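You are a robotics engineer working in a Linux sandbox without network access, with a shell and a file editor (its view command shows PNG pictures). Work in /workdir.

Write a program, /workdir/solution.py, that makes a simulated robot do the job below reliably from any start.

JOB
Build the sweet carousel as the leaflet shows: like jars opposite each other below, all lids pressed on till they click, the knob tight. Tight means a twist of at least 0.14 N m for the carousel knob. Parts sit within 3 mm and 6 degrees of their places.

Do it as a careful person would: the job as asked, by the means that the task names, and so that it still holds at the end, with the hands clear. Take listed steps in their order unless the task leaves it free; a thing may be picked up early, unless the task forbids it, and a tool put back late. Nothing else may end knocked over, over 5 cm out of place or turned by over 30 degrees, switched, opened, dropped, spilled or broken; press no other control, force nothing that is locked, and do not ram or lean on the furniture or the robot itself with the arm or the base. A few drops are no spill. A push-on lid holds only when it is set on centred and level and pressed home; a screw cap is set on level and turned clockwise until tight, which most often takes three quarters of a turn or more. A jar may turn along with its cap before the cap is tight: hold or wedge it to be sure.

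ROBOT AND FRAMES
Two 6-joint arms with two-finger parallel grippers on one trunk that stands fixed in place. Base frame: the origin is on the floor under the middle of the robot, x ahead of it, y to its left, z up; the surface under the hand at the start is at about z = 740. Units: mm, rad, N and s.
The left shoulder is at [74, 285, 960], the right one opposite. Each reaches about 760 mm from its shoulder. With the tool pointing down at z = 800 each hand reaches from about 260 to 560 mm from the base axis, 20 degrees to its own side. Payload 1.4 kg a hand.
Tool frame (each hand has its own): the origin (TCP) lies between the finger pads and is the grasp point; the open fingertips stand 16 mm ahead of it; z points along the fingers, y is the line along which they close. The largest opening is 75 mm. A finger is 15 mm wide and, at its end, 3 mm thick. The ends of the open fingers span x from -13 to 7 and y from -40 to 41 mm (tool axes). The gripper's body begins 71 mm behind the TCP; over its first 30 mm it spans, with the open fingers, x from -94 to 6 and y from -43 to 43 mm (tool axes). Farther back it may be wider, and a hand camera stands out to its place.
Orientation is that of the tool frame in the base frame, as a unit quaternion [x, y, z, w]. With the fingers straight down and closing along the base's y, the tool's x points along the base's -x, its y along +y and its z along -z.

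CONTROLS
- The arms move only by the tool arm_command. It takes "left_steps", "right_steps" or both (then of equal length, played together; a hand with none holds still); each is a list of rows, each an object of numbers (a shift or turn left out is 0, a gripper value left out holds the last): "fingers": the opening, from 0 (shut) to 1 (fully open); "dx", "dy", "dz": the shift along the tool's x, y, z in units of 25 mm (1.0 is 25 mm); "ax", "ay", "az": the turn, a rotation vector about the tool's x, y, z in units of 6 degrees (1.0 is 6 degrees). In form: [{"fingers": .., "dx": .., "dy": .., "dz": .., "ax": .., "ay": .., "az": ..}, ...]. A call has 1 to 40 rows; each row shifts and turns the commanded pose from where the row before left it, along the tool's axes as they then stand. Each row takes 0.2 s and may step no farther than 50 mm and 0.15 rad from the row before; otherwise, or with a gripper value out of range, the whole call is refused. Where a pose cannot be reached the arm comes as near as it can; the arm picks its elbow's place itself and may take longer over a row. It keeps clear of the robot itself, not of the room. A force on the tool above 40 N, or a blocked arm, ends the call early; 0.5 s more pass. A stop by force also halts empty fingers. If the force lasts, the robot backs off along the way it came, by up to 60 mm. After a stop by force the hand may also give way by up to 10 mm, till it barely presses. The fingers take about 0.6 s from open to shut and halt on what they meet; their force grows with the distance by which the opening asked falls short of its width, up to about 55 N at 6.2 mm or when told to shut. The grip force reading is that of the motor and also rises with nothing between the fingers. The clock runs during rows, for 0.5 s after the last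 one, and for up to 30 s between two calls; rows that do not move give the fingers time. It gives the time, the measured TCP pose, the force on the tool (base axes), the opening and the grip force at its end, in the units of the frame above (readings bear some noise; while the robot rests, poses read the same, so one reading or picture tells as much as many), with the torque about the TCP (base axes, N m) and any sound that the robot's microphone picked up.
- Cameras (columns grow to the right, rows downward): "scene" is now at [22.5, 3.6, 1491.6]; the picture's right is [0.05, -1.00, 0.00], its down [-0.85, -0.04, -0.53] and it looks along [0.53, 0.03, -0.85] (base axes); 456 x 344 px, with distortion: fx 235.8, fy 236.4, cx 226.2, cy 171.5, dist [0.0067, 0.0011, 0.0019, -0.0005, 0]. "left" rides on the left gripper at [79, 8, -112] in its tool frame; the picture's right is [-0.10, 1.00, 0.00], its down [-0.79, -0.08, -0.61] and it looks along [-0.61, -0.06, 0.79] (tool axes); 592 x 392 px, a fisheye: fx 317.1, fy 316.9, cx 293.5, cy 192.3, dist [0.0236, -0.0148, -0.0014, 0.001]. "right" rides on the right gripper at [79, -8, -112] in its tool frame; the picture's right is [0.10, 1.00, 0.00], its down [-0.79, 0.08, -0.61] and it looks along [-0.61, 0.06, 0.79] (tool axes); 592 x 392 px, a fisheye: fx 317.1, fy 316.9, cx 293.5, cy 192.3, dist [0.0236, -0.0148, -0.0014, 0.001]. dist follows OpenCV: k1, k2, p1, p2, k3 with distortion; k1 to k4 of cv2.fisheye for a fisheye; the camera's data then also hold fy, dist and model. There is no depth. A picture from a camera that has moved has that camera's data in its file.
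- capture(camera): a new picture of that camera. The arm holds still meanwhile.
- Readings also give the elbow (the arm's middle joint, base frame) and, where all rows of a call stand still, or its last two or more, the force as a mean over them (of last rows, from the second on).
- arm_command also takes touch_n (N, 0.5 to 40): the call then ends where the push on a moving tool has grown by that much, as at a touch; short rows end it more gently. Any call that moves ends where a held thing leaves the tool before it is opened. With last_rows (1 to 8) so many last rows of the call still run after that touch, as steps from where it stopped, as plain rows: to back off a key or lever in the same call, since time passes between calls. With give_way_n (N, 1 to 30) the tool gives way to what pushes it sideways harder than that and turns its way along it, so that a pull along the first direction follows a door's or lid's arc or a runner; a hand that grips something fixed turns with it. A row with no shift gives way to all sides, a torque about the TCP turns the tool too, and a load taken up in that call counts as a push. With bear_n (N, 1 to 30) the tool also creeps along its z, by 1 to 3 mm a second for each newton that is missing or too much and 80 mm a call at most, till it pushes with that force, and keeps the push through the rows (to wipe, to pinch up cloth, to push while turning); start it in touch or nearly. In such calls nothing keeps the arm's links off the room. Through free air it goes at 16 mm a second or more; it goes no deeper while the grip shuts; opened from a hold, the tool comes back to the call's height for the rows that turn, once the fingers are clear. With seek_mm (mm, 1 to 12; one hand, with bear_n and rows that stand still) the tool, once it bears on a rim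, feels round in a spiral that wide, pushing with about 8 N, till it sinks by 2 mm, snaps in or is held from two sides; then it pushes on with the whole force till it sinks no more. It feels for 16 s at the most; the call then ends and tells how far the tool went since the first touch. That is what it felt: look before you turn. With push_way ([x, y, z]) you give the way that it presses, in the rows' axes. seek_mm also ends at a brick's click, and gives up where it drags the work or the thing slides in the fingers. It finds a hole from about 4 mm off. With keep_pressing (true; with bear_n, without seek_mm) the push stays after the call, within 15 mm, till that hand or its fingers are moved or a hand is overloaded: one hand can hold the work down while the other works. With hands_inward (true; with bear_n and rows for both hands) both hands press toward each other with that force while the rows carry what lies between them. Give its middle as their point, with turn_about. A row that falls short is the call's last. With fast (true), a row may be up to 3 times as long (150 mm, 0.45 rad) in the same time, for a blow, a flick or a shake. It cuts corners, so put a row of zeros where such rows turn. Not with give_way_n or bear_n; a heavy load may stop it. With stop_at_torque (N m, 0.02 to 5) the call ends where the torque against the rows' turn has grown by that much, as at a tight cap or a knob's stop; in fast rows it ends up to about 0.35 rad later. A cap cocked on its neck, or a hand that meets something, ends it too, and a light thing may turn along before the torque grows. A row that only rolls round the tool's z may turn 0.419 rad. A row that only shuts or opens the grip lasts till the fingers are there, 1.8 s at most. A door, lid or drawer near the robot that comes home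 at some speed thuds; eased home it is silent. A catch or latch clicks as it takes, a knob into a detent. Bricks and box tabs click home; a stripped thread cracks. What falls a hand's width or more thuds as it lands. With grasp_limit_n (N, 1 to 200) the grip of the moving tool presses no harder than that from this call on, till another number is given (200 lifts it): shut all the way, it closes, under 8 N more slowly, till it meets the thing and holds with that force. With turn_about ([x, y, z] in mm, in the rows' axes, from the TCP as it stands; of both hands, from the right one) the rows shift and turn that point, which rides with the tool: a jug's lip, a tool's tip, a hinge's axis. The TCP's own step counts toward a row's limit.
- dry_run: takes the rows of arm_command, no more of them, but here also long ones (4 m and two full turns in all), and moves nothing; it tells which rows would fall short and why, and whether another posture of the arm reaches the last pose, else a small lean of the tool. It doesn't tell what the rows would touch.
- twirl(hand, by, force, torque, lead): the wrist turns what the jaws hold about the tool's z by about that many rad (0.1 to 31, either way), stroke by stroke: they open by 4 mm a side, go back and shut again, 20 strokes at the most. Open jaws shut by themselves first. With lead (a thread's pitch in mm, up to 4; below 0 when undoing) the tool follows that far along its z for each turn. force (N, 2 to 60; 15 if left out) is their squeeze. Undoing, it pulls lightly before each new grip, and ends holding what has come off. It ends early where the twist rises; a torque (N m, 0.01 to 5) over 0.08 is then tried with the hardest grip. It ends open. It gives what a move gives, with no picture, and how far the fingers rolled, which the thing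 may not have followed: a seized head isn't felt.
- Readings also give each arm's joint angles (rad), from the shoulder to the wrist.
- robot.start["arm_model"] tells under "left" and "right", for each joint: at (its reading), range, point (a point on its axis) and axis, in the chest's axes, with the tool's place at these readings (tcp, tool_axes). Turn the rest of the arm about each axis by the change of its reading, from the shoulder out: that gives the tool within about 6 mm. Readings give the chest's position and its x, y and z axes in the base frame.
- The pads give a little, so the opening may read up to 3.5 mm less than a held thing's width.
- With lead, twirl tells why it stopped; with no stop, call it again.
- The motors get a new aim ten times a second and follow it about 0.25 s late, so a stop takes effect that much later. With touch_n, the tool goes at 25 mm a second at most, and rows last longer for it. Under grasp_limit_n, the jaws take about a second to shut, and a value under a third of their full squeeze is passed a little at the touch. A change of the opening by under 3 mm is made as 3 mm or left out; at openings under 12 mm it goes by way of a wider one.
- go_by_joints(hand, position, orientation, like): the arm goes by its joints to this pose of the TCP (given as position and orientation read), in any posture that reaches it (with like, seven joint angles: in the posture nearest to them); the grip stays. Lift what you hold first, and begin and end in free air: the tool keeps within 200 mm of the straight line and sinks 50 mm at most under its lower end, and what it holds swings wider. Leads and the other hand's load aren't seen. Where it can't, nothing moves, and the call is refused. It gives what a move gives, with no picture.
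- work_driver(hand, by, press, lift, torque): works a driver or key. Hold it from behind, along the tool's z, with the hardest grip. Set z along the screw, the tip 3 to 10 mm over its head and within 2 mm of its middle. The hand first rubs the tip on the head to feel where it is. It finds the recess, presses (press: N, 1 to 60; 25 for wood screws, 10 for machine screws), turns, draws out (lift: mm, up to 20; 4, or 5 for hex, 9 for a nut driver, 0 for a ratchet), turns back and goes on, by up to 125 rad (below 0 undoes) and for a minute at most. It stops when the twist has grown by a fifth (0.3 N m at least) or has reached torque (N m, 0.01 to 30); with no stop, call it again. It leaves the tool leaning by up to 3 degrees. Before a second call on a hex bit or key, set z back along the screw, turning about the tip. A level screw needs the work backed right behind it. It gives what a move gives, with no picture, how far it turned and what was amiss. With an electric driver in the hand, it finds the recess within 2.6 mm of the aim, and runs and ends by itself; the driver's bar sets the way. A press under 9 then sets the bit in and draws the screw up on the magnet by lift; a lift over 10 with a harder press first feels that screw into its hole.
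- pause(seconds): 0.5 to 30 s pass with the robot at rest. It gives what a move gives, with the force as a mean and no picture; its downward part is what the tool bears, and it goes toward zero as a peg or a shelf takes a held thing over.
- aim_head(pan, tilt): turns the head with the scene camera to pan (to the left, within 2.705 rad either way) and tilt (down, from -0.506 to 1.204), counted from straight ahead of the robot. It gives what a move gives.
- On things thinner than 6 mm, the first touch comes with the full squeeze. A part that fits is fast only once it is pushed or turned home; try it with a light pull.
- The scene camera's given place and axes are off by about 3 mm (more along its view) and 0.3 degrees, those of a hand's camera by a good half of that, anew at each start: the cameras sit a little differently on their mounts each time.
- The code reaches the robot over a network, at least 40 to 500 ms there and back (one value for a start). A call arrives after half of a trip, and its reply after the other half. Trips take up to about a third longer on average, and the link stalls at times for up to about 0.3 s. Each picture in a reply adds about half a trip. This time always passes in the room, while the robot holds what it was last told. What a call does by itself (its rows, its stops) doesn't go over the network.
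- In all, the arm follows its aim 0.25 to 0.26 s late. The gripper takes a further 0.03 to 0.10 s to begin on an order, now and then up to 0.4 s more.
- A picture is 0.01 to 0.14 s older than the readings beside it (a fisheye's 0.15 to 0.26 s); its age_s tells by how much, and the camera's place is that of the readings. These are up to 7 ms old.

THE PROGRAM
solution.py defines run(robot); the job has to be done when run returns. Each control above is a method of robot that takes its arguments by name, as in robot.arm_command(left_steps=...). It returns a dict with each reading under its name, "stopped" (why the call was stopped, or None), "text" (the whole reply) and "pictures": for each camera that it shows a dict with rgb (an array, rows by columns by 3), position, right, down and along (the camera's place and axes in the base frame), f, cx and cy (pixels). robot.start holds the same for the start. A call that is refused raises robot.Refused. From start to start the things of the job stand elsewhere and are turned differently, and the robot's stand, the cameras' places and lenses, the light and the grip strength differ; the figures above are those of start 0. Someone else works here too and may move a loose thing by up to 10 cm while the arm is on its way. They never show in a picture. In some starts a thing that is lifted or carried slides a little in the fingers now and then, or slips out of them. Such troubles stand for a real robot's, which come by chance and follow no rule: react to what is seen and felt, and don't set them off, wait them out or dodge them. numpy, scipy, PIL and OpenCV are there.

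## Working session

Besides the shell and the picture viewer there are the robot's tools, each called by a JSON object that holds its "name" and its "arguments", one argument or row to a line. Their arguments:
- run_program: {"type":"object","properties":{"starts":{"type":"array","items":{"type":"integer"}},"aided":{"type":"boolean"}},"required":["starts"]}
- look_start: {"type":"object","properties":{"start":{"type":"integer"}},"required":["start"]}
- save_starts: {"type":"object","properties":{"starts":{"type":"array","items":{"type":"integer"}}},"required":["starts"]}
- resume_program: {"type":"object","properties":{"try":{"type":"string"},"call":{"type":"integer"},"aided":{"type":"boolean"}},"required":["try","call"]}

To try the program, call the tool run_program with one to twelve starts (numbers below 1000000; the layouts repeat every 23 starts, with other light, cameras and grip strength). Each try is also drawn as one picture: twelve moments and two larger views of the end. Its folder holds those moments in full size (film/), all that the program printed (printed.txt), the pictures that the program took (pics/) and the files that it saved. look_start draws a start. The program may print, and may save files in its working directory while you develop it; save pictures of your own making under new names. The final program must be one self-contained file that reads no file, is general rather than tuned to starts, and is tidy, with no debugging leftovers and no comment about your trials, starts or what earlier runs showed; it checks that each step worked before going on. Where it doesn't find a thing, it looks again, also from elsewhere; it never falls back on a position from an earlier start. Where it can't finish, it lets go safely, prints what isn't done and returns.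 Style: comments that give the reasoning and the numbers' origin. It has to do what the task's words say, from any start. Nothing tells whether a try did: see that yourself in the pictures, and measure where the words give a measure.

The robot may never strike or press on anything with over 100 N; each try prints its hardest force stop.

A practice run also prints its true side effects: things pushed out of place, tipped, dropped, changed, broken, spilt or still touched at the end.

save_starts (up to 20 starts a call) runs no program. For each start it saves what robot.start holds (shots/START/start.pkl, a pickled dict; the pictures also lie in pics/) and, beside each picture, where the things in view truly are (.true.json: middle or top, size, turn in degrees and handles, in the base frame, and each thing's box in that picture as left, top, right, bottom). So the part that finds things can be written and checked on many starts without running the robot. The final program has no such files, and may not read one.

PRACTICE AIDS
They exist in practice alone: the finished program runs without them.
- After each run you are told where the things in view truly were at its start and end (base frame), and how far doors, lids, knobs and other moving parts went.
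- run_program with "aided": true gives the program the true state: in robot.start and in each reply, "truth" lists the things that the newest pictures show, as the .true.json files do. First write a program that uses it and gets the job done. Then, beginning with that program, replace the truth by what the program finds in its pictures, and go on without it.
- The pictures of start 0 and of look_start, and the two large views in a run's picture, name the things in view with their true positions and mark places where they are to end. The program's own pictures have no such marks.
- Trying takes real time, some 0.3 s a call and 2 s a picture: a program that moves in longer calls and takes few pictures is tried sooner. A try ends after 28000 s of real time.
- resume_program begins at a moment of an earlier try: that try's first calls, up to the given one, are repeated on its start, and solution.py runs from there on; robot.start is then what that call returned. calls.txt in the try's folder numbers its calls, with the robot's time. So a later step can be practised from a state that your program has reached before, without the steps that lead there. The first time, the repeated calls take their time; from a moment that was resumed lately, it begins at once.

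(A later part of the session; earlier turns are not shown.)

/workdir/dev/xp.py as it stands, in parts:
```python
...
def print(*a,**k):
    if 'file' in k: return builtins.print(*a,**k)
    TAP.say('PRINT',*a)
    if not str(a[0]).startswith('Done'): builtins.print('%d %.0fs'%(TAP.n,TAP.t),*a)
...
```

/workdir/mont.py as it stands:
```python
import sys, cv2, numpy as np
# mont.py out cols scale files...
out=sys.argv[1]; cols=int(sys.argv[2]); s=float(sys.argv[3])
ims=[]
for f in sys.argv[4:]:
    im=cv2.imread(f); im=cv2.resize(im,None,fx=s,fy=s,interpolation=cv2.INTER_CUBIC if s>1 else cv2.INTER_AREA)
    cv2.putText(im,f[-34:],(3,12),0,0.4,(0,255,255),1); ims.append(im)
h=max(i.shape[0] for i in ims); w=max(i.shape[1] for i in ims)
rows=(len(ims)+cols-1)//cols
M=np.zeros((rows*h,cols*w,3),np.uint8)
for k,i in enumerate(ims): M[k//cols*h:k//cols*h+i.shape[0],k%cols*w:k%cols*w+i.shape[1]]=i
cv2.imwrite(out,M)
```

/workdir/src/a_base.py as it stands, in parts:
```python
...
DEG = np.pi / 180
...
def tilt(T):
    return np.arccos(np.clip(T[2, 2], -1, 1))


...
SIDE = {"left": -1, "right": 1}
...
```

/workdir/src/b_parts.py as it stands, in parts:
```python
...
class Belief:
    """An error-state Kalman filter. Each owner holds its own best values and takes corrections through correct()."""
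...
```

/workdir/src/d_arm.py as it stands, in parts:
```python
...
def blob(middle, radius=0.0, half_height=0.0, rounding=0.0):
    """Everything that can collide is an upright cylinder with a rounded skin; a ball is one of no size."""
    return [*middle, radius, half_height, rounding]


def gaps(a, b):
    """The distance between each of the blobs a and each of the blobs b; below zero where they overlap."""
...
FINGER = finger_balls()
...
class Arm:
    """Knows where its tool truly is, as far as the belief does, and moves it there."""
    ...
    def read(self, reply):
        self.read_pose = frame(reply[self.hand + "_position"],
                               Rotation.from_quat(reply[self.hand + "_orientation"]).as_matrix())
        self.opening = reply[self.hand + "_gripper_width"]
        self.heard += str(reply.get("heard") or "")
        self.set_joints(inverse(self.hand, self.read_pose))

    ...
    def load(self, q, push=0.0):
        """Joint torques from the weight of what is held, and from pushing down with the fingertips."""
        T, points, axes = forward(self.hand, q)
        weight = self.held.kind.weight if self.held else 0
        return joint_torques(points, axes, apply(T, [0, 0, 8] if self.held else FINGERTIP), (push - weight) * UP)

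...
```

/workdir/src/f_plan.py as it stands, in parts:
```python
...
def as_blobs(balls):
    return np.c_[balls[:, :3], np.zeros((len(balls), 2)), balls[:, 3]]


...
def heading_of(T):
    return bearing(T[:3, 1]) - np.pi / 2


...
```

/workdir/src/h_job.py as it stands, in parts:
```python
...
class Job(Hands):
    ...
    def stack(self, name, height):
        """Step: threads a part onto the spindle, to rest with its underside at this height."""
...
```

```bash
cd /workdir; cat src/h_job.py
```

```text
# ---------------------------------------------------------------- the job

# How far the hand may lean. Tipped backward, it lifts its camera over the robot's plate, for parts that stand by it.
EASY_LEANS = np.array([32, 38, 44, 50, 53, 56]) * DEG
LEANS = np.r_[EASY_LEANS, np.array([25, 60, 15, 64, 68, -15, -28]) * DEG]
HEMMED_IN = 2.5         # the strain of a pick with about 5 mm to spare
# Heights above the foot's underside: the top of the threaded stud, and the spindle's shoulder below it.
STUD_TOP, SHOULDER = 221.0, 208.0
# The knob rests 4 mm down on the stud and is tight with its underside about on the shoulder.
KNOB_REST, KNOB_PITCH = STUD_TOP - 4, 1.25
POCKET_FLOOR, POCKET_DEPTH = 3.0, 7.0
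LID_DEPTH = 7.6         # how far a lid comes down over its jar: 7 mm when set on, 8.3 when pressed home
TIPS_APART = 14.0       # the opening for pressing with both fingertips


class Job(Hands):
    def fitted(self, *names):
        return [part for name in names for part in self.world.named(name) if part.fitted]

    def facing(self, arm, tier, place):
        """The turn of a tier that brings this place on it to the side nearest the arm."""
        return wrap(bearing(shoulder(arm.hand) - tier.place()) - bearing(place - tier.place()))

    def far_round(self, arm, tier, place):
        """A cost for working far round a tier, where the spindle and the jars get between the camera and the place."""
        return (self.facing(arm, tier, place) / (100 * DEG)) ** 4

    @staticmethod
    def bother(angle):
        """What turning a tier by this angle costs, on the scale of the planner's strain."""
        return 1 + .4 * abs(angle) if angle else 0

    # -- from the table into a seat

    def settings(self, arm, part, seats):
        """For each lean, the best (cost, seat, turn of its tier) for this arm to set such a part into."""
        options = {lean: [] for lean in LEANS}
        tier, ways = seats[0].tier(), [(seats, 0)]
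        if tier:
            seat = min(seats, key=lambda seat: abs(self.facing(arm, tier, seat.place())))
            if abs(self.facing(arm, tier, seat.place())) > 20 * DEG:
                ways.append(([seat], self.facing(arm, tier, seat.place())))
        for some, angle in ways:
            with (tier or part).turned(angle):
                planner = self.planner(arm)
                for seat, lean in itertools.product(some, LEANS):
                    strain = planner.setting(part, usual_hold(part.kind, lean), seat)[0]
                    strain += self.far_round(arm, tier, seat.place()) if tier else 0
                    options[lean].append((strain + self.bother(angle), seat, angle))
        return {lean: cheapest(options[lean]) for lean in LEANS}

    def plans(self, parts, seats):
        """Ways to get on with these like parts, each a cost and an action with its arguments."""
        picks, sets = {}, {}
        for arm in self.arms:
            planner = self.planner(arm)
            for lean, setting in self.settings(arm, parts[0], seats).items():
                # At a middling lean the hand's camera sees both the sides and the tops of things.
                unease = ((lean - 38 * DEG) / (35 * DEG)) ** 2
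                picks[arm, lean] = cheapest((planner.pick(part, lean)[0] + unease + part.grudge(arm, lean), part) for part in parts)
                sets[arm, lean] = setting[0] + unease, *setting[1:]
        for (arm, lean), (cost, part) in picks.items():
            more, seat, angle = sets[arm, lean]
            yield (cost + more, self.turn_tier, seat.tier(), angle) if angle else (cost + more, self.bring, arm, part, lean, seat)
        # A part that no single hold can bring to its seat is first stood where a better hold can be had.
        giver = min(picks, key=lambda key: picks[key][0])
        taker = min((key for key in sets if 0 < key[1] <= 50 * DEG), key=lambda key: sets[key][0])
        yield picks[giver][0] + sets[taker][0] + 2.5, self.hand_on, picks[giver][1], *giver, *taker

    def advance(self, seats):
        """Does the next thing toward fitting one more part. seats lists, for each kind, the seats that it may take."""
        self.find(seats)
        if self.make_room(seats):
            return
        waiting = [part for name in seats for part in self.world.named(name) if not part.fitted]
        # A part that sits badly blocks its seat, so it is set anew first.
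        waiting = [part for part in waiting if part.seat] or waiting
        kinds = {part.name: [other for other in waiting if other.name == part.name] for part in waiting}
        cost, action, *arguments = cheapest(plan for name, parts in kinds.items() for plan in self.plans(parts, seats[name]))
        if cost == np.inf:
            self.peek(self.nearest_arms(waiting[0].place())[0], waiting[0].place())
            raise Trouble(f"no arm can bring the {waiting[0].name} to its place")
        action(*arguments)

    def make_room(self, due):
        """Moves a part that is wanted later, if the growing carousel would hem it in. True if there was one."""
        for part in self.world.parts:
            if part.name in ("foot", *due) or part.lost or part.moves > 1 or not self.world.loose(part):
                continue
            arms = self.nearest_arms(part.place())
            later = [self.planner(arm, part.name) for arm in arms]
            if any(planner.pick(part, lean)[0] < HEMMED_IN for lean in LEANS for planner in later):
                continue
            cost, arm, lean = cheapest((planner.pick(part, lean)[0], planner.arm, lean)
                                       for planner in map(self.planner, arms) for lean in LEANS)
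            if cost + 1 < min(planner.pick(part, lean)[0] for planner in later for lean in LEANS):
                part.moves += 1
                self.hand_on(part, arm, lean, self.nearest_arms(self.world.named("foot")[0].place())[0], 38 * DEG)
                return True
        return False

    def hand_on(self, part, arm, lean, taker, its_lean):
        seat = self.free_spot(arm, part, usual_hold(part.kind, lean), taker, its_lean)
        self.bring(arm, part, lean, seat)

    def bring(self, arm, part, lean, seat):
        part.attempts.append((arm, lean))
        if not self.take(arm, part, lean):
            return
        arm.heard = ""
        for tries_left in (2, 1, 0):
            try:
                self.lower(arm, seat)
                if part.name == "knob" and seat.host:
                    self.start_thread(arm, seat)
                break
            except Trouble as trouble:
                holds = self.still_holds(arm)
                # What slips out right over its seat has most likely dropped into it.
                if not holds and seat.host and apart(part.place(), seat.place()) < 5:
                    break
                if not holds or not tries_left:
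                    raise
                print(f"Once more, as {trouble}.")
        self.let_go(arm, seat)
        if seat.host:
            self.listen(arm, part)
            self.confirm(arm, part)

    @staticmethod
    def listen(arm, part):
        """Notes a lid's click, which may come as early as when the lid is set on."""
        part.clicked |= "lid" in part.name and ("snap" in arm.heard or "click" in arm.heard)

    # -- turning a tier

    def turn_tier(self, tier, angle):
        """Turns a tier toward this angle by leading one of its jars round; a fingertip on the plate would slip."""

        def heading(arm, jar):
            # Halfway between the arm's own plane and facing the spindle.
            own = bearing(jar.place() - shoulder(arm.hand))
            return own + wrap(bearing(tier.place() - jar.place()) - own) / 2

        def at(arm, jar, lean, turned=0.0):
            with tier.turned(turned):
                return grasp_pose(jar.place(), jar.kind, heading(arm, jar), lean)

        jars, options = [part for part in self.world.parts if part.parent is tier and part.fitted], [(np.inf,)]
        for arm in self.arms:
            worst = dict.fromkeys(itertools.product(jars, EASY_LEANS), 0)
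            for share in np.linspace(0, 1, 6):
                with tier.turned(share * angle):
                    planner = self.planner(arm)
                    for jar, lean in worst:
                        poses = [shifted(at(arm, jar, lean), height * UP) for height in (0, hover_height(jar.kind))]
                        strain = planner.strain(poses, open_width(jar.kind), touched=(jar, tier))
                        worst[jar, lean] = max(worst[jar, lean], strain + self.far_round(arm, tier, jar.place()))
                options += [(strain + 3 * (1 - share), arm, *how, share * angle) for how, strain in worst.items() if share > .3]
        strain, *how = cheapest(options)
        if strain == np.inf:
            raise Trouble(f"no arm can turn the {tier.name}")
        arm, jar, lean, angle = how
        if not self.reach(arm, jar, lean, heading(arm, jar)):
            return
        self.pinch(arm, jar, 15)
        hold = invert(arm.pose()) @ jar.pose()
        try:
            arm.follow([at(arm, jar, lean, u * angle) for u in pace(abs(angle) / .2)], free=False, rest=2)
        finally:
            before, after = (bearing(place - tier.place()) for place in (jar.place(), (arm.pose() @ hold)[:3, 3]))
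            tier.spin_by(after - before, 0)
            self.world.jostle(jar, spun=15)
            arm.grip(open_width(jar.kind, 7))
            self.withdraw(arm, jar, tier)
        self.confirm(arm, jar)

    def learn_spin(self, arm, tier):
        if tier.spin_unknown():
            self.world.look("scene")
        for aside in (0, .6, -.6):
            if tier.spin_unknown():
                self.peek(arm, tier.place(), 280, 45 * DEG, aside)
        if tier.spin_unknown():
            raise Trouble(f"can't see how the {tier.name} is turned")

    # -- pressing a lid home

    def pressing_pose(self, arm, lid, lean, height=0):
        top = apply(lid.pose(), [0, 0, lid.kind.solids[0][2]])
        return fingertip_pose(top + height * UP, bearing(top - shoulder(arm.hand)), lean)

    def pressings(self, lid):
        """Ways to press a lid, each (cost, turn of its tier, arm, lean, lid). An upright, near hand pushes hardest."""
        tier = lid.seat.tier()
        for arm in self.arms:
            facing = self.facing(arm, tier, lid.place())
            for angle in (0, facing) if abs(facing) > 15 * DEG else (0,):
                with tier.turned(angle):
                    planner = self.planner(arm)
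                    poses = {lean: [self.pressing_pose(arm, lid, lean, height) for height in (-5, 25)]
                             for lean in np.arange(5, 41, 5) * DEG}
                for lean, (low, high) in poses.items():
                    # Lids click at up to 20 N. Off to the side, the push also turns the tier.
                    weak = max(0, 27 + 4 * lid.failures - arm.strength(low)) / 3
                    aside = ((facing - angle) / (55 * DEG / (1 + lid.failures))) ** 4
                    strain = planner.strain([low, high], TIPS_APART, touched=lid.chain()[:2])
                    yield strain + weak + aside + self.bother(angle), angle, arm, lean, lid

    def press(self, arm, lean, lid):
        self.travel(arm, self.pressing_pose(arm, lid, lean, 25), TIPS_APART)
        self.world.belief.loosen(lid, play(1, 1, 1.5))
        self.confirm(arm, lid)
        self.travel(arm, self.pressing_pose(arm, lid, lean, 25), TIPS_APART)
        touch, force, arm.heard = self.pressing_pose(arm, lid, lean), 6, ""
        try:
            # A light push first tips the tier as far as it goes; the hard one starts from there.
            down = eased(lambda u: shifted(touch, 25 * (1 - u) * UP), arm.pose(), touch, 12)
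            arm.follow(down + [touch] * 3, free=False, push=[0] * len(down) + [2, 4, force])
            touch = arm.pose()
            for more in np.unique(np.minimum([18, 23, 28, 33], arm.strength(touch))):
                arm.follow([touch] * 4, free=False, push=np.linspace(force, more, 5)[1:], rest=2)
                force = more
                self.listen(arm, lid)
                if lid.clicked:
                    break
            arm.follow([touch] * 5, free=False, push=np.linspace(force, 0, 6)[1:], rest=0)
        except Trouble as trouble:
            print(f"Pressing ended early, as {trouble}.")
        self.listen(arm, lid)
        self.world.jostle(lid, spun=15)
        self.withdraw(arm, *lid.chain()[:2])
        self.world.belief.loosen(lid, play(1, 1, 1.5))
        self.confirm(arm, lid)
        lid.fast = lid.clicked
        if not lid.fast:
            lid.failures += 1
            # After two presses without a click it is lifted off and set on anew.
            lid.fitted = lid.failures % 2 == 1
            raise Trouble(f"the {lid.name} did not click at {force:.0f} N")

    # -- screwing the knob on
    # The hand can't point straight down at that height, so it leans and swings about the spindle instead of rolling.

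    def start_thread(self, arm, seat):
        """Turns the knob a little while it is still held, so that its thread bites before the fingers open."""
        planner, hold, heading = self.planner(arm), arm.held.local, heading_of(arm.pose())

        def at(angle):
            return tool_for(hold, seat.place() - 4 * UP, heading - angle)

        angle = next((angle for angle in np.arange(60, 20, -10) * DEG
                      if planner.strain([at(angle)], arm.opening, touched=(seat.host,)) < 2), 20 * DEG)
        arm.follow([at(u * angle) for u in pace(angle / .09)], free=False)

    def swings(self, knob):
        """Ways to work the knob, each (cost, arm, lean, how far the hand can swing to either side)."""
        for arm in self.arms:
            planner, own = self.planner(arm), bearing(knob.place() - shoulder(arm.hand))
            for lean, span in itertools.product(np.arange(30, 61, 6) * DEG, np.arange(20, 61, 10) * DEG):
                poses = [grasp_pose(knob.place(), knob.kind, own + u * span, lean) for u in (1, -1, 0)]
                yield planner.strain(poses, open_width(knob.kind, 6), touched=knob.chain()) + 2 / span, arm, lean, span

    def screw(self):
        """Step: turns the knob clockwise, stroke by stroke, till the pads slip on it."""
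        if not self.stack("knob", KNOB_REST):
            return False
        world, knob = self.world, self.fitted("knob")[0]
        if knob.fast:
            return True
        cost, arm, lean, span = cheapest(self.swings(knob))
        if cost == np.inf:
            raise Trouble("no arm can turn the knob")
        own, opening = bearing(knob.place() - shoulder(arm.hand)), open_width(knob.kind, 6)
        sink = KNOB_PITCH * span / np.pi

        def at(angle, height=0):
            return grasp_pose(knob.place() + height * UP, knob.kind, own + angle, lean)

        self.travel(arm, shifted(at(span, 25), -15 * ray(own + span)), opening)
        world.look(arm.hand)
        arm.move(at(span))
        firm = 0
        try:
            # Half as many strokes again as the thread's length calls for.
            for stroke in range(int(1.5 * (KNOB_REST - SHOULDER) / sink) + 4):
                self.pinch(arm, knob, 45)
                reply = arm.follow([at(span * (1 - 2 * u), -1 - sink * u) for u in pace(2 * span / .13)], free=False, rest=2)
                # Turning freely, the joints' friction reads as up to 0.12 N m; at 45 N the pads slip at over 0.25.
                firm = firm + 1 if reply[arm.hand + "_moment"][2] > .22 else 0
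                knob.local[2, 3] = max(SHOULDER + .5, knob.local[2, 3] - sink * (firm == 0))
                world.belief.loosen(knob, play(0, .5))
                # After the last stroke the hand swings back only halfway, where it has most room to leave.
                back = span if firm == 2 else 2 * span
                arm.follow([at(u * back - span) for u in pace(back / .145)], opening)
                if firm == 2:
                    break
                if stroke % 6 == 5:
                    world.look(arm.hand)
        finally:
            arm.grip(opening)
            self.withdraw(arm, knob)
        knob.seat = knob.seat._replace(spot=np.array([0, 0, SHOULDER + 1]))
        world.belief.loosen(knob, play(.5, 2.5, 1.5))
        world.jostle(self.fitted("small tier")[0], spun=15)
        if firm < 2:
            raise Trouble("the knob turns without getting tight")
        self.confirm(arm, knob)
        knob.fast = True
        return True

    # -- the steps: each call does one more thing, and tells whether the step is complete

    def stack(self, name, height):
        """Step: threads a part onto the spindle, to rest with its underside at this height."""
        if not self.fitted(name):
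            self.find(["foot"])
            catches = tuple(edge - height for edge in (STUD_TOP, SHOULDER) if edge > height)
            # The holes are up to 0.4 mm wider than the spindle, which lets a tier lean by a few degrees.
            loose = play(.5, .6, 2.5) if KINDS[name].pockets else play(.3, .4, .7)
            self.advance({name: [Seat(self.world.named("foot")[0], np.array([0, 0, height]), catches, loose)]})
        return bool(self.fitted(name))

    def fill(self, tier_name, *names):
        """Step: stands jars in a tier's pockets. With two kinds, those alike go opposite each other."""
        tier = self.fitted(tier_name)[0]
        pockets = [Seat(tier, np.r_[place, POCKET_FLOOR], (POCKET_DEPTH,), play(.7, .4, .7)) for place in tier.kind.pockets]
        filled = {i: jar.name for i, pocket in enumerate(pockets) for jar in self.fitted(*names)
                  if np.array_equal(jar.seat.spot, pocket.spot)}
        if len(filled) < len(pockets):
            self.learn_spin(self.nearest_arms(tier.place())[0], tier)
            self.advance({name: [pocket for i, pocket in enumerate(pockets) if i not in filled
                                 and all((other == name) == ((i - k) % len(names) == 0) for k, other in filled.items())]
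                          for name in names if len(self.fitted(name)) < KINDS[name].count})
        return len(filled) == len(pockets)

    def cap(self, name, *jar_names):
        """Step: sets a lid on each jar and presses it till it clicks. The tier is turned only when nothing is handy."""
        jars, lids = self.fitted(*jar_names), self.fitted(name)
        bare = [jar for jar in jars if not any(lid.parent is jar for lid in lids)]
        if not bare and all(lid.fast for lid in lids):
            return True
        tier = jars[0].parent
        self.learn_spin(self.nearest_arms(tier.place())[0], tier)
        ways = [way for lid in lids if not lid.fast for way in self.pressings(lid)]
        cost, angle, *how = cheapest(ways + [(1e9, 0)])
        if how and not angle:
            self.press(*how)
        elif bare:
            self.advance({name: [Seat(jar, np.array([0, 0, jar.kind.solids[-1][2] - LID_DEPTH]), (LID_DEPTH,), play(.3, .7, 1))
                                 for jar in bare]})
        elif how:
            self.turn_tier(tier, angle)
        else:
            raise Trouble(f"no arm can press the {name}")
        return False

    def persist(self, steps):
        """Works on the first of these steps that isn't complete, till all are. So a mishap to an earlier step is
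        mended too. It gives up when the same trouble comes for the fourth time."""
        troubles = []
        for _ in range(50):
            try:
                self.empty_hands()
                if all(step(*arguments) for _, step, *arguments in steps):
                    return
            except (Trouble, self.robot.Refused) as trouble:
                troubles.append(str(trouble))
                if troubles.count(str(trouble)) == 4:
                    raise Trouble(trouble)
                print(f"Trying again, as {trouble}.")
        raise Trouble("it does not get on")

    def finish(self):
        """Leaves nothing in the fingers and both arms clear of the table."""
        for action, *arguments in [(self.empty_hands,)] + [(self.park, arm) for arm in self.arms]:
            try:
                action(*arguments)
            except (Trouble, self.robot.Refused) as trouble:
                print(f"While clearing the hands: {trouble}.")

    def steps(self):
        """The leaflet's steps; the foot already stands on the table. Each part rests on the one before it."""
        return [("the washer", self.stack, "washer", 35),
                ("the large tier", self.stack, "large tier", 43),
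                ("the large jars", self.fill, "large tier", "grape jar", "lemon jar"),
                ("the white lids", self.cap, "white lid", "grape jar", "lemon jar"),
                ("the sleeve", self.stack, "sleeve", 73),
                ("the small tier", self.stack, "small tier", 148),
                ("the knob", self.screw),
                ("the mint jars", self.fill, "small tier", "mint jar"),
                ("the blue lids", self.cap, "blue lid", "mint jar")]


def run(robot):
    job = Job(robot)
    steps, done = job.steps(), 0
    try:
        job.survey()
        for done, (what, *_) in enumerate(steps):
            job.persist(steps[:done + 1])
            print(f"Done: {what}.")
    except (Trouble, robot.Refused) as trouble:
        print(f"Giving up, as {trouble}. Not done: {', '.join(what for what, *_ in steps[done:])}.")
    finally:
        job.finish()
```

```bash
cd /workdir; cat /tmp/c3.py; ls /tmp/*.pkl /tmp/*.py; cat dev/t8.py; cat dev/tap.py | head -120; cat dev/ed.py
```

```text
import pickle,glob
exec(''.join(open(f).read() for f in sorted(glob.glob('/workdir/src/*.py'))))
np.set_printoptions(suppress=True,precision=0,linewidth=200)
L=pickle.load(open('runs/024_start1/log.pkl','rb'))
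class R: start=L[0][2]
b=Belief(); A={h:Arm(R,b,h) for h in SIDE}
E=pickle.load(open('/tmp/E.pkl','rb')); print([len(e) for e in E])
def g(h,T,cam):
    f,r=A[h].balls(T,75); r=np.delete(r,np.s_[-8:-4],0); n=len(A[h].body)
    if not cam: r=np.delete(r,np.s_[n-4:n],0)
    al=np.vstack([f,r]); G=gaps(as_blobs(al),ROBOT_BLOBS); j=np.unravel_index(G.argmin(),G.shape)
    return G.min(),j[0]-len(f),j[1]
for e in E:
    for cam in (1,0): print(cam,np.percentile([g(h,T,cam)[0] for h,T in e],[0,2,10,25,50,75,90,98,100]))
for h,T in E[0]:
    x=g(h,T,0)
    if x[0]>27: print(h,T[:3,3],'hd %.0f lean %.0f'%(heading_of(T)/DEG,180-tilt(T)/DEG),'%.0f'%x[0],int(x[1]),int(x[2]),end=' | ')
/tmp/E.pkl
/tmp/an.py
/tmp/ba0.pkl
/tmp/c212.py
/tmp/c3.py
/tmp/c4.py
/tmp/c5.py
/tmp/e1.py
/tmp/e2.py
/tmp/e3.py
/tmp/e4.py
/tmp/e5.py
/tmp/e6.py
/tmp/ov.py
/tmp/q.py
/tmp/r.py
/tmp/sol.py
def main(robot): whole(robot)


# ======== development harness
import pickle, io, os, time, traceback, sys
np.set_printoptions(suppress=True,precision=1,linewidth=220)
NAME={"small jar lid":"blue lid","carousel knob":"knob",'carousel foot':'foot','nylon washer':'washer','large carousel tier':'large tier','small carousel tier':'small tier','lemon drop jar':'lemon jar','grape drop jar':'grape jar','mint drop jar':'mint jar','spindle sleeve':'sleeve','large jar lid':'white lid'}
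class Tap:
    def __init__(s,r): s.r=r; s.start=r.start; s.Refused=r.Refused; s.LOG=[('start',None,r.start)]; s.n=0; s.truth=r.start.get('truth'); s.t=0; s.f=open('trace.txt','w')
    def say(s,*a): print(f'[{s.n} {s.t:.0f}s]',*a,file=s.f,flush=True)
    def __getattr__(s,name):
        def f(**k):
            r=getattr(s.r,name)(**k); s.n+=1; s.LOG.append((name,k,r)); s.t=r.get('time',s.t)
            if r.get('truth'): s.truth=r['truth']
            for l in r['text'].split('\n'):
                if name!='capture' and l and ('out of reach' in l or not l.startswith(('left','right','chest','head','time','stops so far'))): s.say('  TEXT',l[:400])
            return r
        return f
class Pk(pickle.Pickler):
    def persistent_id(s,o):
        if isinstance(o,Tap): return 'tap'
        if isinstance(o,type) and globals().get(o.__name__) is o and o.__module__==Tap.__module__: return o.__name__
        if isinstance(o,Kind): return 'kind:'+[n for n in KINDS if KINDS[n] is o][0]
class Upk(pickle.Unpickler):
    def persistent_load(s,i): return TAP if i=='tap' else KINDS[i[5:]] if i.startswith('kind:') else globals()[i]
def checkpoint(b,tag):
    with open(f'ck_{tag}.pkl','wb') as f: Pk(f).dump((TAP.n,b))
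    TAP.say('CHECKPOINT',tag)
def restore(path):
    n,b=Upk(open(path,'rb')).load(); TAP.n=n; return b
def short(p): return p.name[0]+p.name.split()[-1][0]+str([q for q in p.belief.owners if getattr(q,'name',0)==p.name].index(p))
_look=World.look
def look(s,camera):
    before={p:p.place() for p in s.parts}
    shot=_look(s,camera); im=cv2.resize(shot.image[...,::-1].astype(np.uint8),None,fx=1.5,fy=1.5,interpolation=cv2.INTER_CUBIC)
    for p,line in s.outlines(shot,[p for p in s.parts if p.sighting and not p.lost]).items():
        uv=shot.trace(p.pose(),line)[0]
        for u in uv[shot.shows(uv,p.parent is not shot.camera.parent)]: cv2.circle(im,tuple(np.round(((u+.5)*1.5-.5)*16).astype(int).tolist()),10,(255,255,0) if p.sighting.share else (0,0,255),-1,cv2.LINE_AA,4)
    cv2.imwrite(f'o{TAP.n:03d}.jpg',im if camera=='scene' else im[::-1,::-1])
    def jump(p): return 999 if p not in before else np.linalg.norm(p.place()-before[p])
    TAP.say('  look',camera,' '.join('%s:%.1f/%d'%(short(p),p.sighting.share,p.sighting.surprise)+('*%d'%jump(p) if jump(p)>5 else '')+'!'*int(p.lost) for p in s.parts if p.sighting and (p.sighting.share<.6 or p.sighting.surprise>8 or isinstance(p.parent,Arm) or jump(p)>5)),'n',sum(s.seen(p) for p in s.parts))
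    return shot
World.look=look
def true(name,near=None):
    c=[t for t in TAP.truth or [] if NAME.get(t['name'],t['name'])==name]
    if near is not None and c: c=[min(c,key=lambda t:np.linalg.norm(np.array(t['centre'])-near))]
    return [(t['centre'],t['foot_top_z'],t['tilt'],t['yaw']) for t in c]
def run(robot):
    global TAP
    TAP=Tap(robot)
    try: main(TAP)
    except Exception: traceback.print_exc(file=sys.stdout); traceback.print_exc(file=TAP.f)
    finally: pickle.dump(TAP.LOG,open('log.pkl','wb')); TAP.f.close()
def sub(f,a,b):
    f='/workdir/'+f; s=open(f).read(); assert s.count(a)==1,(f,a,s.count(a)); open(f,'w').write(s.replace(a,b))
def span(f,a,b,new):
    f='/workdir/'+f; s=open(f).read(); i=s.index(a); j=s.index(b,i) if b else len(s); open(f,'w').write(s[:i]+new+s[j:])
```

```bash
cd /workdir; cat dev/xp.py; cat dev/t11.py; cat dev/mock.py; ls runs | tail -30
```

```text
def fmt(x):
    if isinstance(x,Part): return short(x)+str(x.place().round().astype(int))
    if isinstance(x,Arm): return x.hand
    if isinstance(x,Seat): return 'seat'+str(x.place().round().astype(int))
    if isinstance(x,float): return '%.0f'%(x/DEG)
    return str(x)
def logged(cls,name,after=None):
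    f=getattr(cls,name)
    def g(s,*a,**k):
        if not after: TAP.say(name,*map(fmt,a))
        try: return f(s,*a,**k)
        finally:
            if after: TAP.say('  '+name,*after(s,*a))
    setattr(cls,name,g)
for n in ('bring','turn_tier','press','hand_on','start_thread'): logged(Job,n)
logged(World,'lose'); logged(Job,'reach')
_cen=World.centred
def centred(s,p,seat):
    TAP.say('  in',(p.place()-seat.place())@turn(2,heading_of(p.parent.pose()))); _cen(s,p,seat)
World.centred=centred
def tru(p):
    t=true(p.name,p.place()+p.kind.solids[-1][2]/2*UP)
    if not t: return ''
    d=apply(p.pose(),[0,0,p.kind.solids[-1][2]/2])-t[0][0]
    return 'err%s t%s'%(d,t[0][2]) if np.linalg.norm(d)<25 else ''
logged(Job,'inspect',lambda s,arm,seat,_:(arm.held.place()-seat.place(),'sd %.2f'%(s.spread(arm.held,seat.host) if seat.host else 0),'tilt %.1f'%(tilt(arm.held.pose())/DEG),tru(arm.held),tru(seat.host) if seat.host else ''))
logged(Job,'lower',lambda s,arm,seat:(arm.held.place()-seat.place(),'hd %.0f'%(wrap(heading_of(arm.pose())-bearing(seat.place()-shoulder(arm.hand)))/DEG),'q3 %.2f'%arm.q[2]))
_settle=Part.settle
def settle(p,slack=0):
    if sys._getframe(1).f_code.co_name=='confirm': TAP.say('  fitted',short(p),p.local[:3,3]-p.seat.spot,'tilt %.1f'%(tilt(p.local)/DEG),'share %.2f'%p.sighting.share,tru(p))
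    _settle(p,slack)
Part.settle=settle
_spin=Part.spin_by
def spin_by(p,a,d):
    if p.parent: TAP.say('  spin',short(p),'%.0f'%(a/DEG))
    _spin(p,a,d)
Part.spin_by=spin_by
_follow=Arm.follow
def follow(a,poses,opening=None,free=True,push=0.0,rest=1):
    r=_follow(a,poses,opening,free,push,rest); c=sys._getframe(1).f_code.co_name
    if c=='lower': TAP.say('  wiggle',(a.pose()[:3,3]-poses[-1][:3,3])@turn(2,heading_of(a.pose())))
    if c=='turn_tier' or c=='press' and np.max(push)>5: TAP.say('  push %.0f'%np.ravel(push)[-1],a.pose()[:3,3]-poses[-1][:3,3],np.array(r[a.hand+'_force']))
    if c=='screw' and not free: TAP.say('  stroke %.2f'%r[a.hand+'_moment'][2],a.pose()[:3,3]-poses[-1][:3,3],'z %.1f'%TAP.job.world.named('knob')[0].local[2,3])
    return r
Arm.follow=follow
import builtins
def print(*a,**k):
    if 'file' in k: return builtins.print(*a,**k)
    TAP.say('PRINT',*a)
    if not str(a[0]).startswith('Done'): builtins.print('%d %.0fs'%(TAP.n,TAP.t),*a)
def whole(robot,resume=None,first=0,last=9):
    job=TAP.job=restore(resume) if resume else Job(robot); steps=list(enumerate(job.steps()))[first:last]
    try:
        if not resume:
            job.survey(); TAP.say('LAYOUT',[(p.name,p.place()[:2].round().tolist()) for p in job.world.parts]); checkpoint(job,'0')
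        for i,st in steps:
            job.persist(job.steps()[:i+1]); print('Done',st[0]); checkpoint(job,str(i+1))
    except (Trouble,robot.Refused) as t: print('GIVING UP',t)
    job.finish(); print('end')
def main(robot):
    J=TAP.job=Job(robot); J.unfold(); out=[]
    for x in (191,):
      for arm in J.arms:
        place=np.array([x,143,740.]); own=bearing(place-shoulder(arm.hand)); arm.errors[:]=0; pl=J.planner(arm)
        for lean in (0,15,30,45,56):
            line=''
            for hd in range(-180,180,15):
                T=grasp_pose(place,KINDS['knob'],hd*DEG,lean*DEG)
                if arm.room_in_joints(T)<0: continue
                start=arm.aim; poses=[swung(arm.hand,start,shifted(T,[60,0,200]),u) for u in (.3,.6,1)]+[shifted(T,[30,0,40]),T]; rows=[]
                for P in poses:
                    s=invert(start)@P; start=P; rows.append(dict(zip(("dx","dy","dz","ax","ay","az"),np.r_[s[:3,3]/25,rotvec(s[:3,:3])/(6*DEG)].tolist())))
                try: t=robot.r.dry_run(**{arm.hand+'_steps':rows})['text']
                except robot.Refused as e: t='REF'+str(e)
                g=gaps(np.vstack(pl.blobs_at(T,49)),ROBOT_BLOBS).min(); out.append((arm.hand,T,t,g))
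                line+=' %d:%s%.0f'%(hd,'OK' if 'every row' in t else 'r' if 'REF' in t else 'x' if 'no clear posture' in t else '?',g)
            print(arm.hand,lean,line)
    pickle.dump(out,open('dry.pkl','wb'))
import pickle,sys,time,glob,re
src=''.join(open(f).read() for f in sorted(glob.glob('/workdir/src/*.py'))); exec(compile(src,'sol','exec'))
LAY=pickle.load(open('/workdir/dev/layouts.pkl','rb'))
class R:
    class Refused(Exception): pass
    def __init__(s,k): s.start=pickle.load(open(f'/workdir/shots/{k}/start.pkl','rb'))
def look(s,c):
    S['looks']+=1
    for p in s.parts:
        p.sighting=Sighting(0,0,0,1,100,0); p.credit=3
        if getattr(p,'rest',0): p.spin_by(p.rest,0); p.rest=0
    s.belief.cov*=0
World.look=look
def follow(a,poses,opening=None,free=True,push=0,rest=1):
    fr=sys._getframe(1); c=fr.f_code.co_name
    if c=='move': c=fr.f_back.f_code.co_name
    if opening is not None: a.opening=opening
    S['t']+=.2*(len(poses)+rest)+.7
    if c in('travel','park','unfold'):
        pl=Planner(J.world,a); m=min(pl.room(T,a.opening,cargo=a.held and (a.held,a.held.local)) for T in poses[1:-2] or poses)
        if m<3: S['log'].append('gap%.0f'%m)
    j=min(a.room_in_joints(T) for T in poses)
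    if j<-.02: S['log'].append('J%s%.2f'%(c,j))
    a.set_joints(a.joints_for(poses[-1]))
    if c=='press' and np.max(push)>19: a.heard+='snap'
    if c=='screw' and not free: S['strokes']+=1
    return {'text':'',a.hand+'_moment':[0,0,.3*(J.world.named('knob')[0].local[2,3]<209)]}
Arm.follow=follow
def grip(a,opening,**k):
    S['t']+=1.3
    if opening==0:
        p=a.held or min(J.world.parts,key=lambda p:np.linalg.norm(apply(p.pose(),[0,0,p.kind.grip[1] if p.kind.grip else 999])-apply(a.pose(),FINGERTIP))); opening=2*p.kind.grip[0]
    a.opening=opening
Arm.grip=grip
def wrapm(name,f2):
    f=getattr(Job,name)
    def g(s,*a): S['log'].append(f2(*a)); return f(s,*a)
    setattr(Job,name,g)
wrapm('bring',lambda arm,p,lean,seat:'%s%s%.0f'%(''.join(w[0] for w in p.name.split()),arm.hand[0].upper(),lean/DEG)+'>'*(seat.host is None))
wrapm('press',lambda arm,lean,lid:'P%s%.0f/%.0fN'%(arm.hand[0].upper(),lean/DEG,arm.strength(J.pressing_pose(arm,lid,lean))))
_sb=Part.spin_by
def sb(p,a,d):
    if sys._getframe(1).f_code.co_name=='turn_tier': S['log'].append('T%.0f'%(wrap(a)/DEG))
    _sb(p,a,d)
Part.spin_by=sb
_set=Planner.setting
def setting(s,part,hold,seat):
    r=_set(s,part,hold,seat)
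    if sys._getframe(1).f_code.co_name=='plan' and (r[2] or r[0]>1.5): S['log'].append('(%.1f,%d)'%(r[0],r[2])) if not S['log'][-1].startswith('(') else 0
    return r
Planner.setting=setting
_pick=Planner.pick
def pick(s,*a):
    r=_pick(s,*a)
    if sys._getframe(1).f_code.co_name=='take' and r[0]>1.5: S['log'].append('[%.1f]'%r[0])
    return r
Planner.pick=pick
for k in map(int,sys.argv[1:]):
    S=dict(t=0,looks=0,log=[],strokes=0); J=Job(R(k)); t0=time.time(); rng=np.random.default_rng(k)
    for a in J.arms: a.errors[:]=0; a.known=None
    for n in KINDS:
        L=[c for m,c in LAY[k] if m==n][:KINDS[n].count]
        while len(L)<KINDS[n].count:
            c=np.array({'knob':(722,-13)}.get(n,(0,0))) if k==14 else rng.uniform((300,-300),(550,100))
            if k==14 or min(apart(c,d) for _,d in LAY[k])>75: L.append(c); LAY[k].append((n,c))
        for c in L: J.world.add(n).local=frame([*c,TABLE],turn(2,rng.uniform(0,6)))
    try:
        J.survey()
        for i in range(9): J.persist(J.steps()[:i+1])
    except Trouble as t:
        S['log'].append('FAIL '+str(t))
        for p in J.world.parts:
            if p.name in str(t) and not p.fitted:
                a=J.nearest_arms(p.place())[0]; pl=J.planner(a); own=bearing(p.place()-shoulder(a.hand)); o=min((q for q in J.world.parts if q is not p),key=lambda q:apart(q.place(),p.place()))
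                print('  ',p.name,p.place()[:2],a.hand,'%.0f'%apart(p.place(),shoulder(a.hand)),'near',o.name,o.place()[:2].round(),' '.join('%d:%.2f/%.0f'%(round(l/DEG),min(a.room_in_joints(shifted(T,h*UP)) for h in(0,hover_height(p.kind))),pl.room(T,open_width(p.kind),touched=(p,'table'))) for l in LEANS for T in [grasp_pose(p.place(),p.kind,own,l)]))
    J.finish()
    print(k,'t%.0f l%d s%d cpu%.0f'%(S['t'],S['looks'],S['strokes'],time.time()-t0),' '.join(S['log']),flush=True)
008_start7
009_start0
009_start11
009_start15
009_start2
010_start0
011_start0
012_start0
013_start0
014_start0
015_start0
016_start0
017_start0
018_start0
019_start20
020_start20
021_start1
022_start1
023_start1
024_start1
025_start0
026_start1
026_start2
027_start2
028_start1
028_start2
028_start3
028_start4
028_start6
028_start7
```

```bash
cd /workdir; ls runs/028_start2 | head -30; ls runs/028_start2/film; cat /tmp/c5.py; ls v
```

```text
calls.txt
ck_0.pkl
ck_1.pkl
film
film.png
log.pkl
o003.jpg
o005.jpg
o007.jpg
o010.jpg
o012.jpg
o015.jpg
o017.jpg
o023.jpg
o025.jpg
o032.jpg
o034.jpg
o036.jpg
o037.jpg
o039.jpg
o041.jpg
o043.jpg
o048.jpg
o050.jpg
o055.jpg
o056.jpg
o058.jpg
o059.jpg
o076.jpg
o078.jpg
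00_0s.png
01_22s.png
02_64s.png
03_86s.png
04_121s.png
05_155s.png
06_177s.png
07_221s.png
08_276s.png
09_329s.png
10_411s.png
11_482s.png
import pickle,glob
exec(''.join(open(f).read() for f in sorted(glob.glob('/workdir/src/*.py'))))
np.set_printoptions(suppress=True,precision=1,linewidth=200)
L=pickle.load(open('runs/028_start2/log.pkl','rb'))
class C:
    def __init__(s,T): s.T=T
    def pose(s): return s.T
out=[]
for i,cam in ((32,'left'),(3,'scene')):
    p=L[i][2]['pictures'][cam]; sh=Shot(p,C(camera_frame(p))); im=sh.image[...,::-1].astype(np.uint8).copy(); print(p['position'])
    im=cv2.convertScaleAbs(im,alpha=2.0)
    for z,col in ((893,(0,0,255)),(860,(0,255,0)),(830,(255,128,0)),(800,(0,255,255))):
        x=22+.207*(1491-z)
        for u in sh.project(np.array([(x,y,z) for y in range(-420,421,8)],float)):
            if abs(u).max()<2000: cv2.circle(im,tuple(u.round().astype(int).tolist()),1,col,-1)
    out.append(cv2.resize(im,(592,392)))
cv2.imwrite('v/a.png',np.hstack(out))
a.png
b.png
c.png
```

```bash
cd /workdir; python mont.py v/a.png 3 1.0 runs/028_start2/film/0[0-5]*.png; python -c "
from PIL import Image; print(Image.open('/workdir/v/a.png').size)"
```

```text
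(1920, 800)
```

View /workdir/v/a.png

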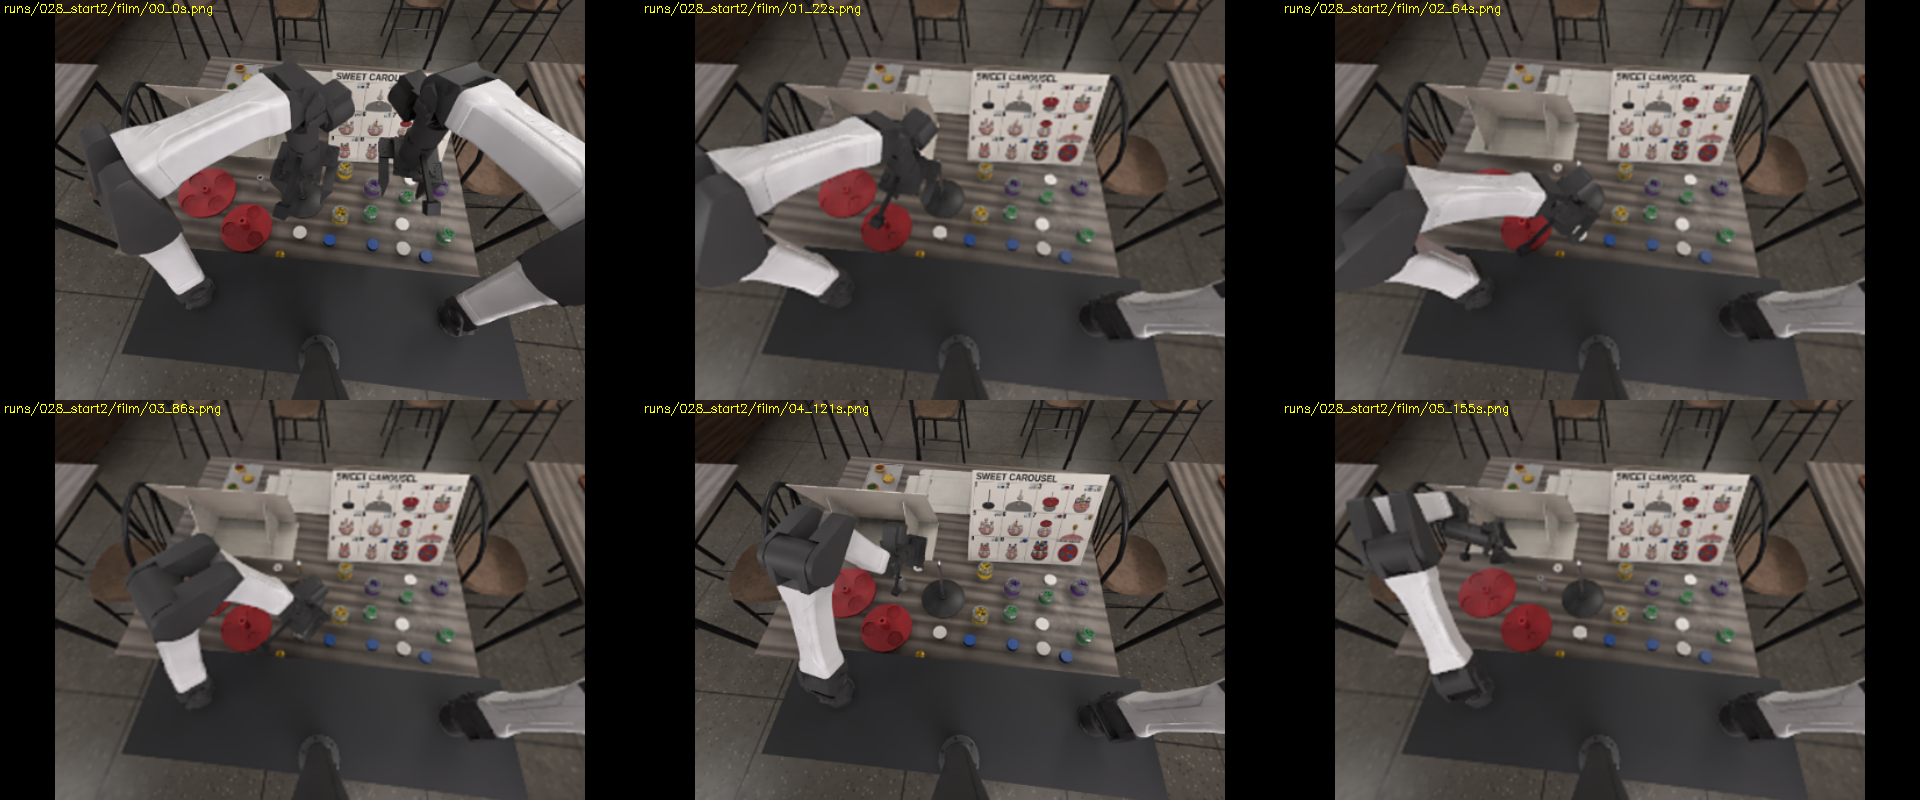

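```bash
cd /workdir; cat > /tmp/c6.py <<'E'
import pickle,glob
exec(''.join(open(f).read() for f in sorted(glob.glob('/workdir/src/*.py'))))
np.set_printoptions(suppress=True,precision=0,linewidth=200)
L=pickle.load(open('runs/024_start1/log.pkl','rb'))
class R: start=L[0][2]
b=Belief(); A={h:Arm(R,b,h) for h in SIDE}
E=pickle.load(open('/tmp/E.pkl','rb')); print([len(e) for e in E])
D=pickle.load(open('runs/027_start2/dry.pkl','rb'))
ok=E[0]+[(h,T) for h,T,t,g in D if 'every row' in t]; bad=E[1]+[(h,T) for h,T,t,g in D if 'no clear posture' in t]
print(len(ok),len(bad))
def balls(h,T):
    f,r=A[h].balls(T,75); r=np.delete(r,np.s_[-8:-4],0); return np.vstack([f,r])
B=[[balls(h,T) for h,T in e] for e in (ok,bad)]
nf=len(FINGER)*2
def box(b,x,z,zb):
    d=np.c_[b[:,0]-x,abs(b[:,1])-450,np.maximum(b[:,2]-z,zb-b[:,2])]
    return np.linalg.norm(np.maximum(d,0),axis=1)+np.minimum(d.max(1),0)-b[:,3]
def base(b,z):
    return gaps(as_blobs(b),np.array([blob((60,s*300,(z+990)/2),50,(990-z)/2) for s in (1,-1)])).min(1)
for z in (893,875,860,845,830,815):
    x=22+.207*(1491-z)
    G=[np.array([np.minimum(box(b,x,z,0),base(b,z)).min() for b in e]) for e in B]
    print(z,round(x),np.percentile(G[0],[0,1,2,5,10]),np.percentile(G[1],[50,75,90,95,98,100]))
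z=830;x=159
for k,(e,b_) in enumerate(zip((ok,bad),B)):
    g=[(min(box(b,x,z,0).min(),base(b,z).min()),i) for i,b in enumerate(b_)]; g.sort(reverse=k==1)
    for v,i in g[:14]:
        h,T=e[i]; b=b_[i]; j=np.minimum(box(b,x,z,0),base(b,z)).argmin()
        print(k,h,T[:3,3],'hd %.0f lean %.0f gap %.0f ball %d'%(heading_of(T)/DEG,180-tilt(T)/DEG,v,j-nf),b[j],'base %.0f'%base(b,z).min())
E
python /tmp/c6.py
```

```text
[316, 79]
319 204
893 146 [-39. -28. -22. -18. -14.] [-19.  -7.  13.  20.  25.  46.]
875 150 [-41. -22. -20. -16. -13.] [-14.   3.  13.  21.  25.  46.]
860 153 [-41. -22. -19. -15. -12.] [-13.   9.  18.  22.  27.  46.]
845 156 [-41. -24. -18. -14. -10.] [-10.  13.  21.  29.  35.  46.]
830 159 [-41. -27. -18. -14.  -4.] [-12.  14.  24.  34.  43.  47.]
815 162 [-41. -29. -20. -11.  -1.] [-12.  13.  24.  35.  46.  55.]
0 right [ 203. -546.  756.] hd -60 lean 53 gap -41 ball 0 [ 124. -426.  761.   17.] base 22
0 right [ 201. -551.  756.] hd -61 lean 48 gap -36 ball 0 [ 124. -431.  772.   17.] base 39
0 left [243. 533. 756.] hd 52 lean 54 gap -29 ball 0 [147. 424. 759.  17.] base 31
0 right [ 287. -215.  756.] hd -19 lean 56 gap -28 ball 0 [ 148. -176.  755.   17.] base 35
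0 left [186. 516. 756.] hd 33 lean 45 gap -23 ball 0 [ 63. 444. 780.  17.] base 33
0 right [ 261. -455.  756.] hd -6 lean 41 gap -20 ball 0 [ 122. -447.  791.   17.] base 49
0 right [ 301. -192.  756.] hd -1 lean 49 gap -18 ball 0 [ 158. -198.  772.   17.] base 34
0 right [ 271. -485.  756.] hd -41 lean 50 gap -18 ball 0 [ 158. -397.  769.   17.] base 28
0 right [ 186. -486.  756.] hd -20 lean 28 gap -18 ball 0 [  63. -449.  821.   17.] base 61
0 left [150. 581. 756.] hd 72 lean 41 gap -17 ball 0 [ 99. 450. 791.  17.] base 64
0 right [ 273. -256.  756.] hd -40 lean 49 gap -17 ball 0 [ 159. -170.  771.   17.] base 52
0 left [110. 573. 830.] hd 60 lean 55 gap -15 ball 0 [ 30. 452. 828.  17.] base 24
0 left [214. 568. 756.] hd 60 lean 38 gap -15 ball 0 [138. 452. 797.  17.] base 82
0 right [ 123. -587.  756.] hd -78 lean 43 gap -15 ball 0 [  85. -452.  787.   17.] base 57
1 right [ 185. -516.  830.] hd -60 lean 28 gap 47 ball 0 [ 114. -409.  894.   17.] base 55
1 right [ 138. -352.  996.] hd -34 lean 14 gap 46 ball -19 [ 112. -384.  998.    4.] base 46
1 right [ 154. -304.  994.] hd -3 lean 11 gap 46 ball -19 [ 148. -346.  996.    4.] base 46
1 right [  87. -210.  973.] hd 73 lean 9 gap 44 ball -12 [ 129. -227.  998.    7.] base 44
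1 left [386. 374. 756.] hd 3 lean 61 gap 43 ball 34 [200. 348. 911.  48.] base 50
1 right [ 374. -446.  756.] hd -25 lean 62 gap 41 ball 34 [ 201. -365.  909.   48.] base 57
1 right [ 239. -143.  830.] hd 41 lean 31 gap 39 ball -37 [ 200. -118.  851.    7.] base 40
1 right [  87. -427.  994.] hd -126 lean 37 gap 38 ball -12 [  61. -389. 1014.    7.] base 38
1 right [ 239. -152.  830.] hd 40 lean 29 gap 36 ball 0 [ 144. -241.  893.   17.] base 36
1 left [155.  75. 899.] hd -67 lean 44 gap 35 ball 0 [107. 210. 925.  17.] base 35
1 left [249. 371. 790.] hd 10 lean 13 gap 34 ball 0 [141. 361. 886.  17.] base 34
1 right [ 213. -432.  790.] hd -26 lean 3 gap 33 ball -8 [ 193. -474.  829.    9.] base 56
1 left [247. 415. 790.] hd 32 lean 17 gap 32 ball 0 [146. 362. 879.  17.] base 39
1 right [ 365. -245.  756.] hd 10 lean 58 gap 31 ball 34 [ 187. -277.  920.   48.] base 31
```

```bash
cd /workdir; cat >> /tmp/c6.py <<'E'
print('----')
from scipy.optimize import differential_evolution
al=[np.array(b) for b in B]
def G(p,b):
    x,z,zb,w,rb,zt,rc,xb=p
    r=b[...,3].copy(); r[:,nf]=rc
    d=np.stack([b[...,0]-x,abs(b[...,1])-w,np.maximum(b[...,2]-z,zb-b[...,2])],-1)
    g=np.linalg.norm(np.maximum(d,0),axis=-1)+np.minimum(d.max(-1),0)-r
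    a=np.hypot(b[...,0]-xb,abs(b[...,1])-300)-rb; u=np.maximum(b[...,2]-zt,z-b[...,2])
    g2=np.hypot(np.maximum(a,0),np.maximum(u,0))+np.minimum(np.maximum(a,u),0)-r
    return np.minimum(g,g2).min(1)
def cost(p):
    m=p[-1]; return (1/(1+np.exp(np.clip((G(p[:-1],al[0])-m)/3,-30,30)))).sum()+(1/(1+np.exp(np.clip(-(G(p[:-1],al[1])-m)/3,-30,30)))).sum()
r=differential_evolution(cost,[(120,180),(800,900),(740,880),(380,480),(40,110),(950,1030),(10,45),(30,90),(0,35)],seed=1,maxiter=60,popsize=10,tol=1e-3)
print(r.x,r.fun); p=r.x
print((G(p[:-1],al[0])<p[-1]).sum(),(G(p[:-1],al[1])>p[-1]).sum())
print(np.percentile(G(p[:-1],al[0]),[0,1,2,5,10]),np.percentile(G(p[:-1],al[1]),[50,75,90,95,98,100]))
E
OMP_NUM_THREADS=1 timeout 500 python /tmp/c6.py | sed -n '/----/,$p'
```

```text
----
[150. 894. 795. 402.  48. 977.  10.  35.   0.] 61.02251543617686
17 37
[-15. -13.  -9.  -1.   7.] [-19.  -4.  17.  29.  44.  72.]
```

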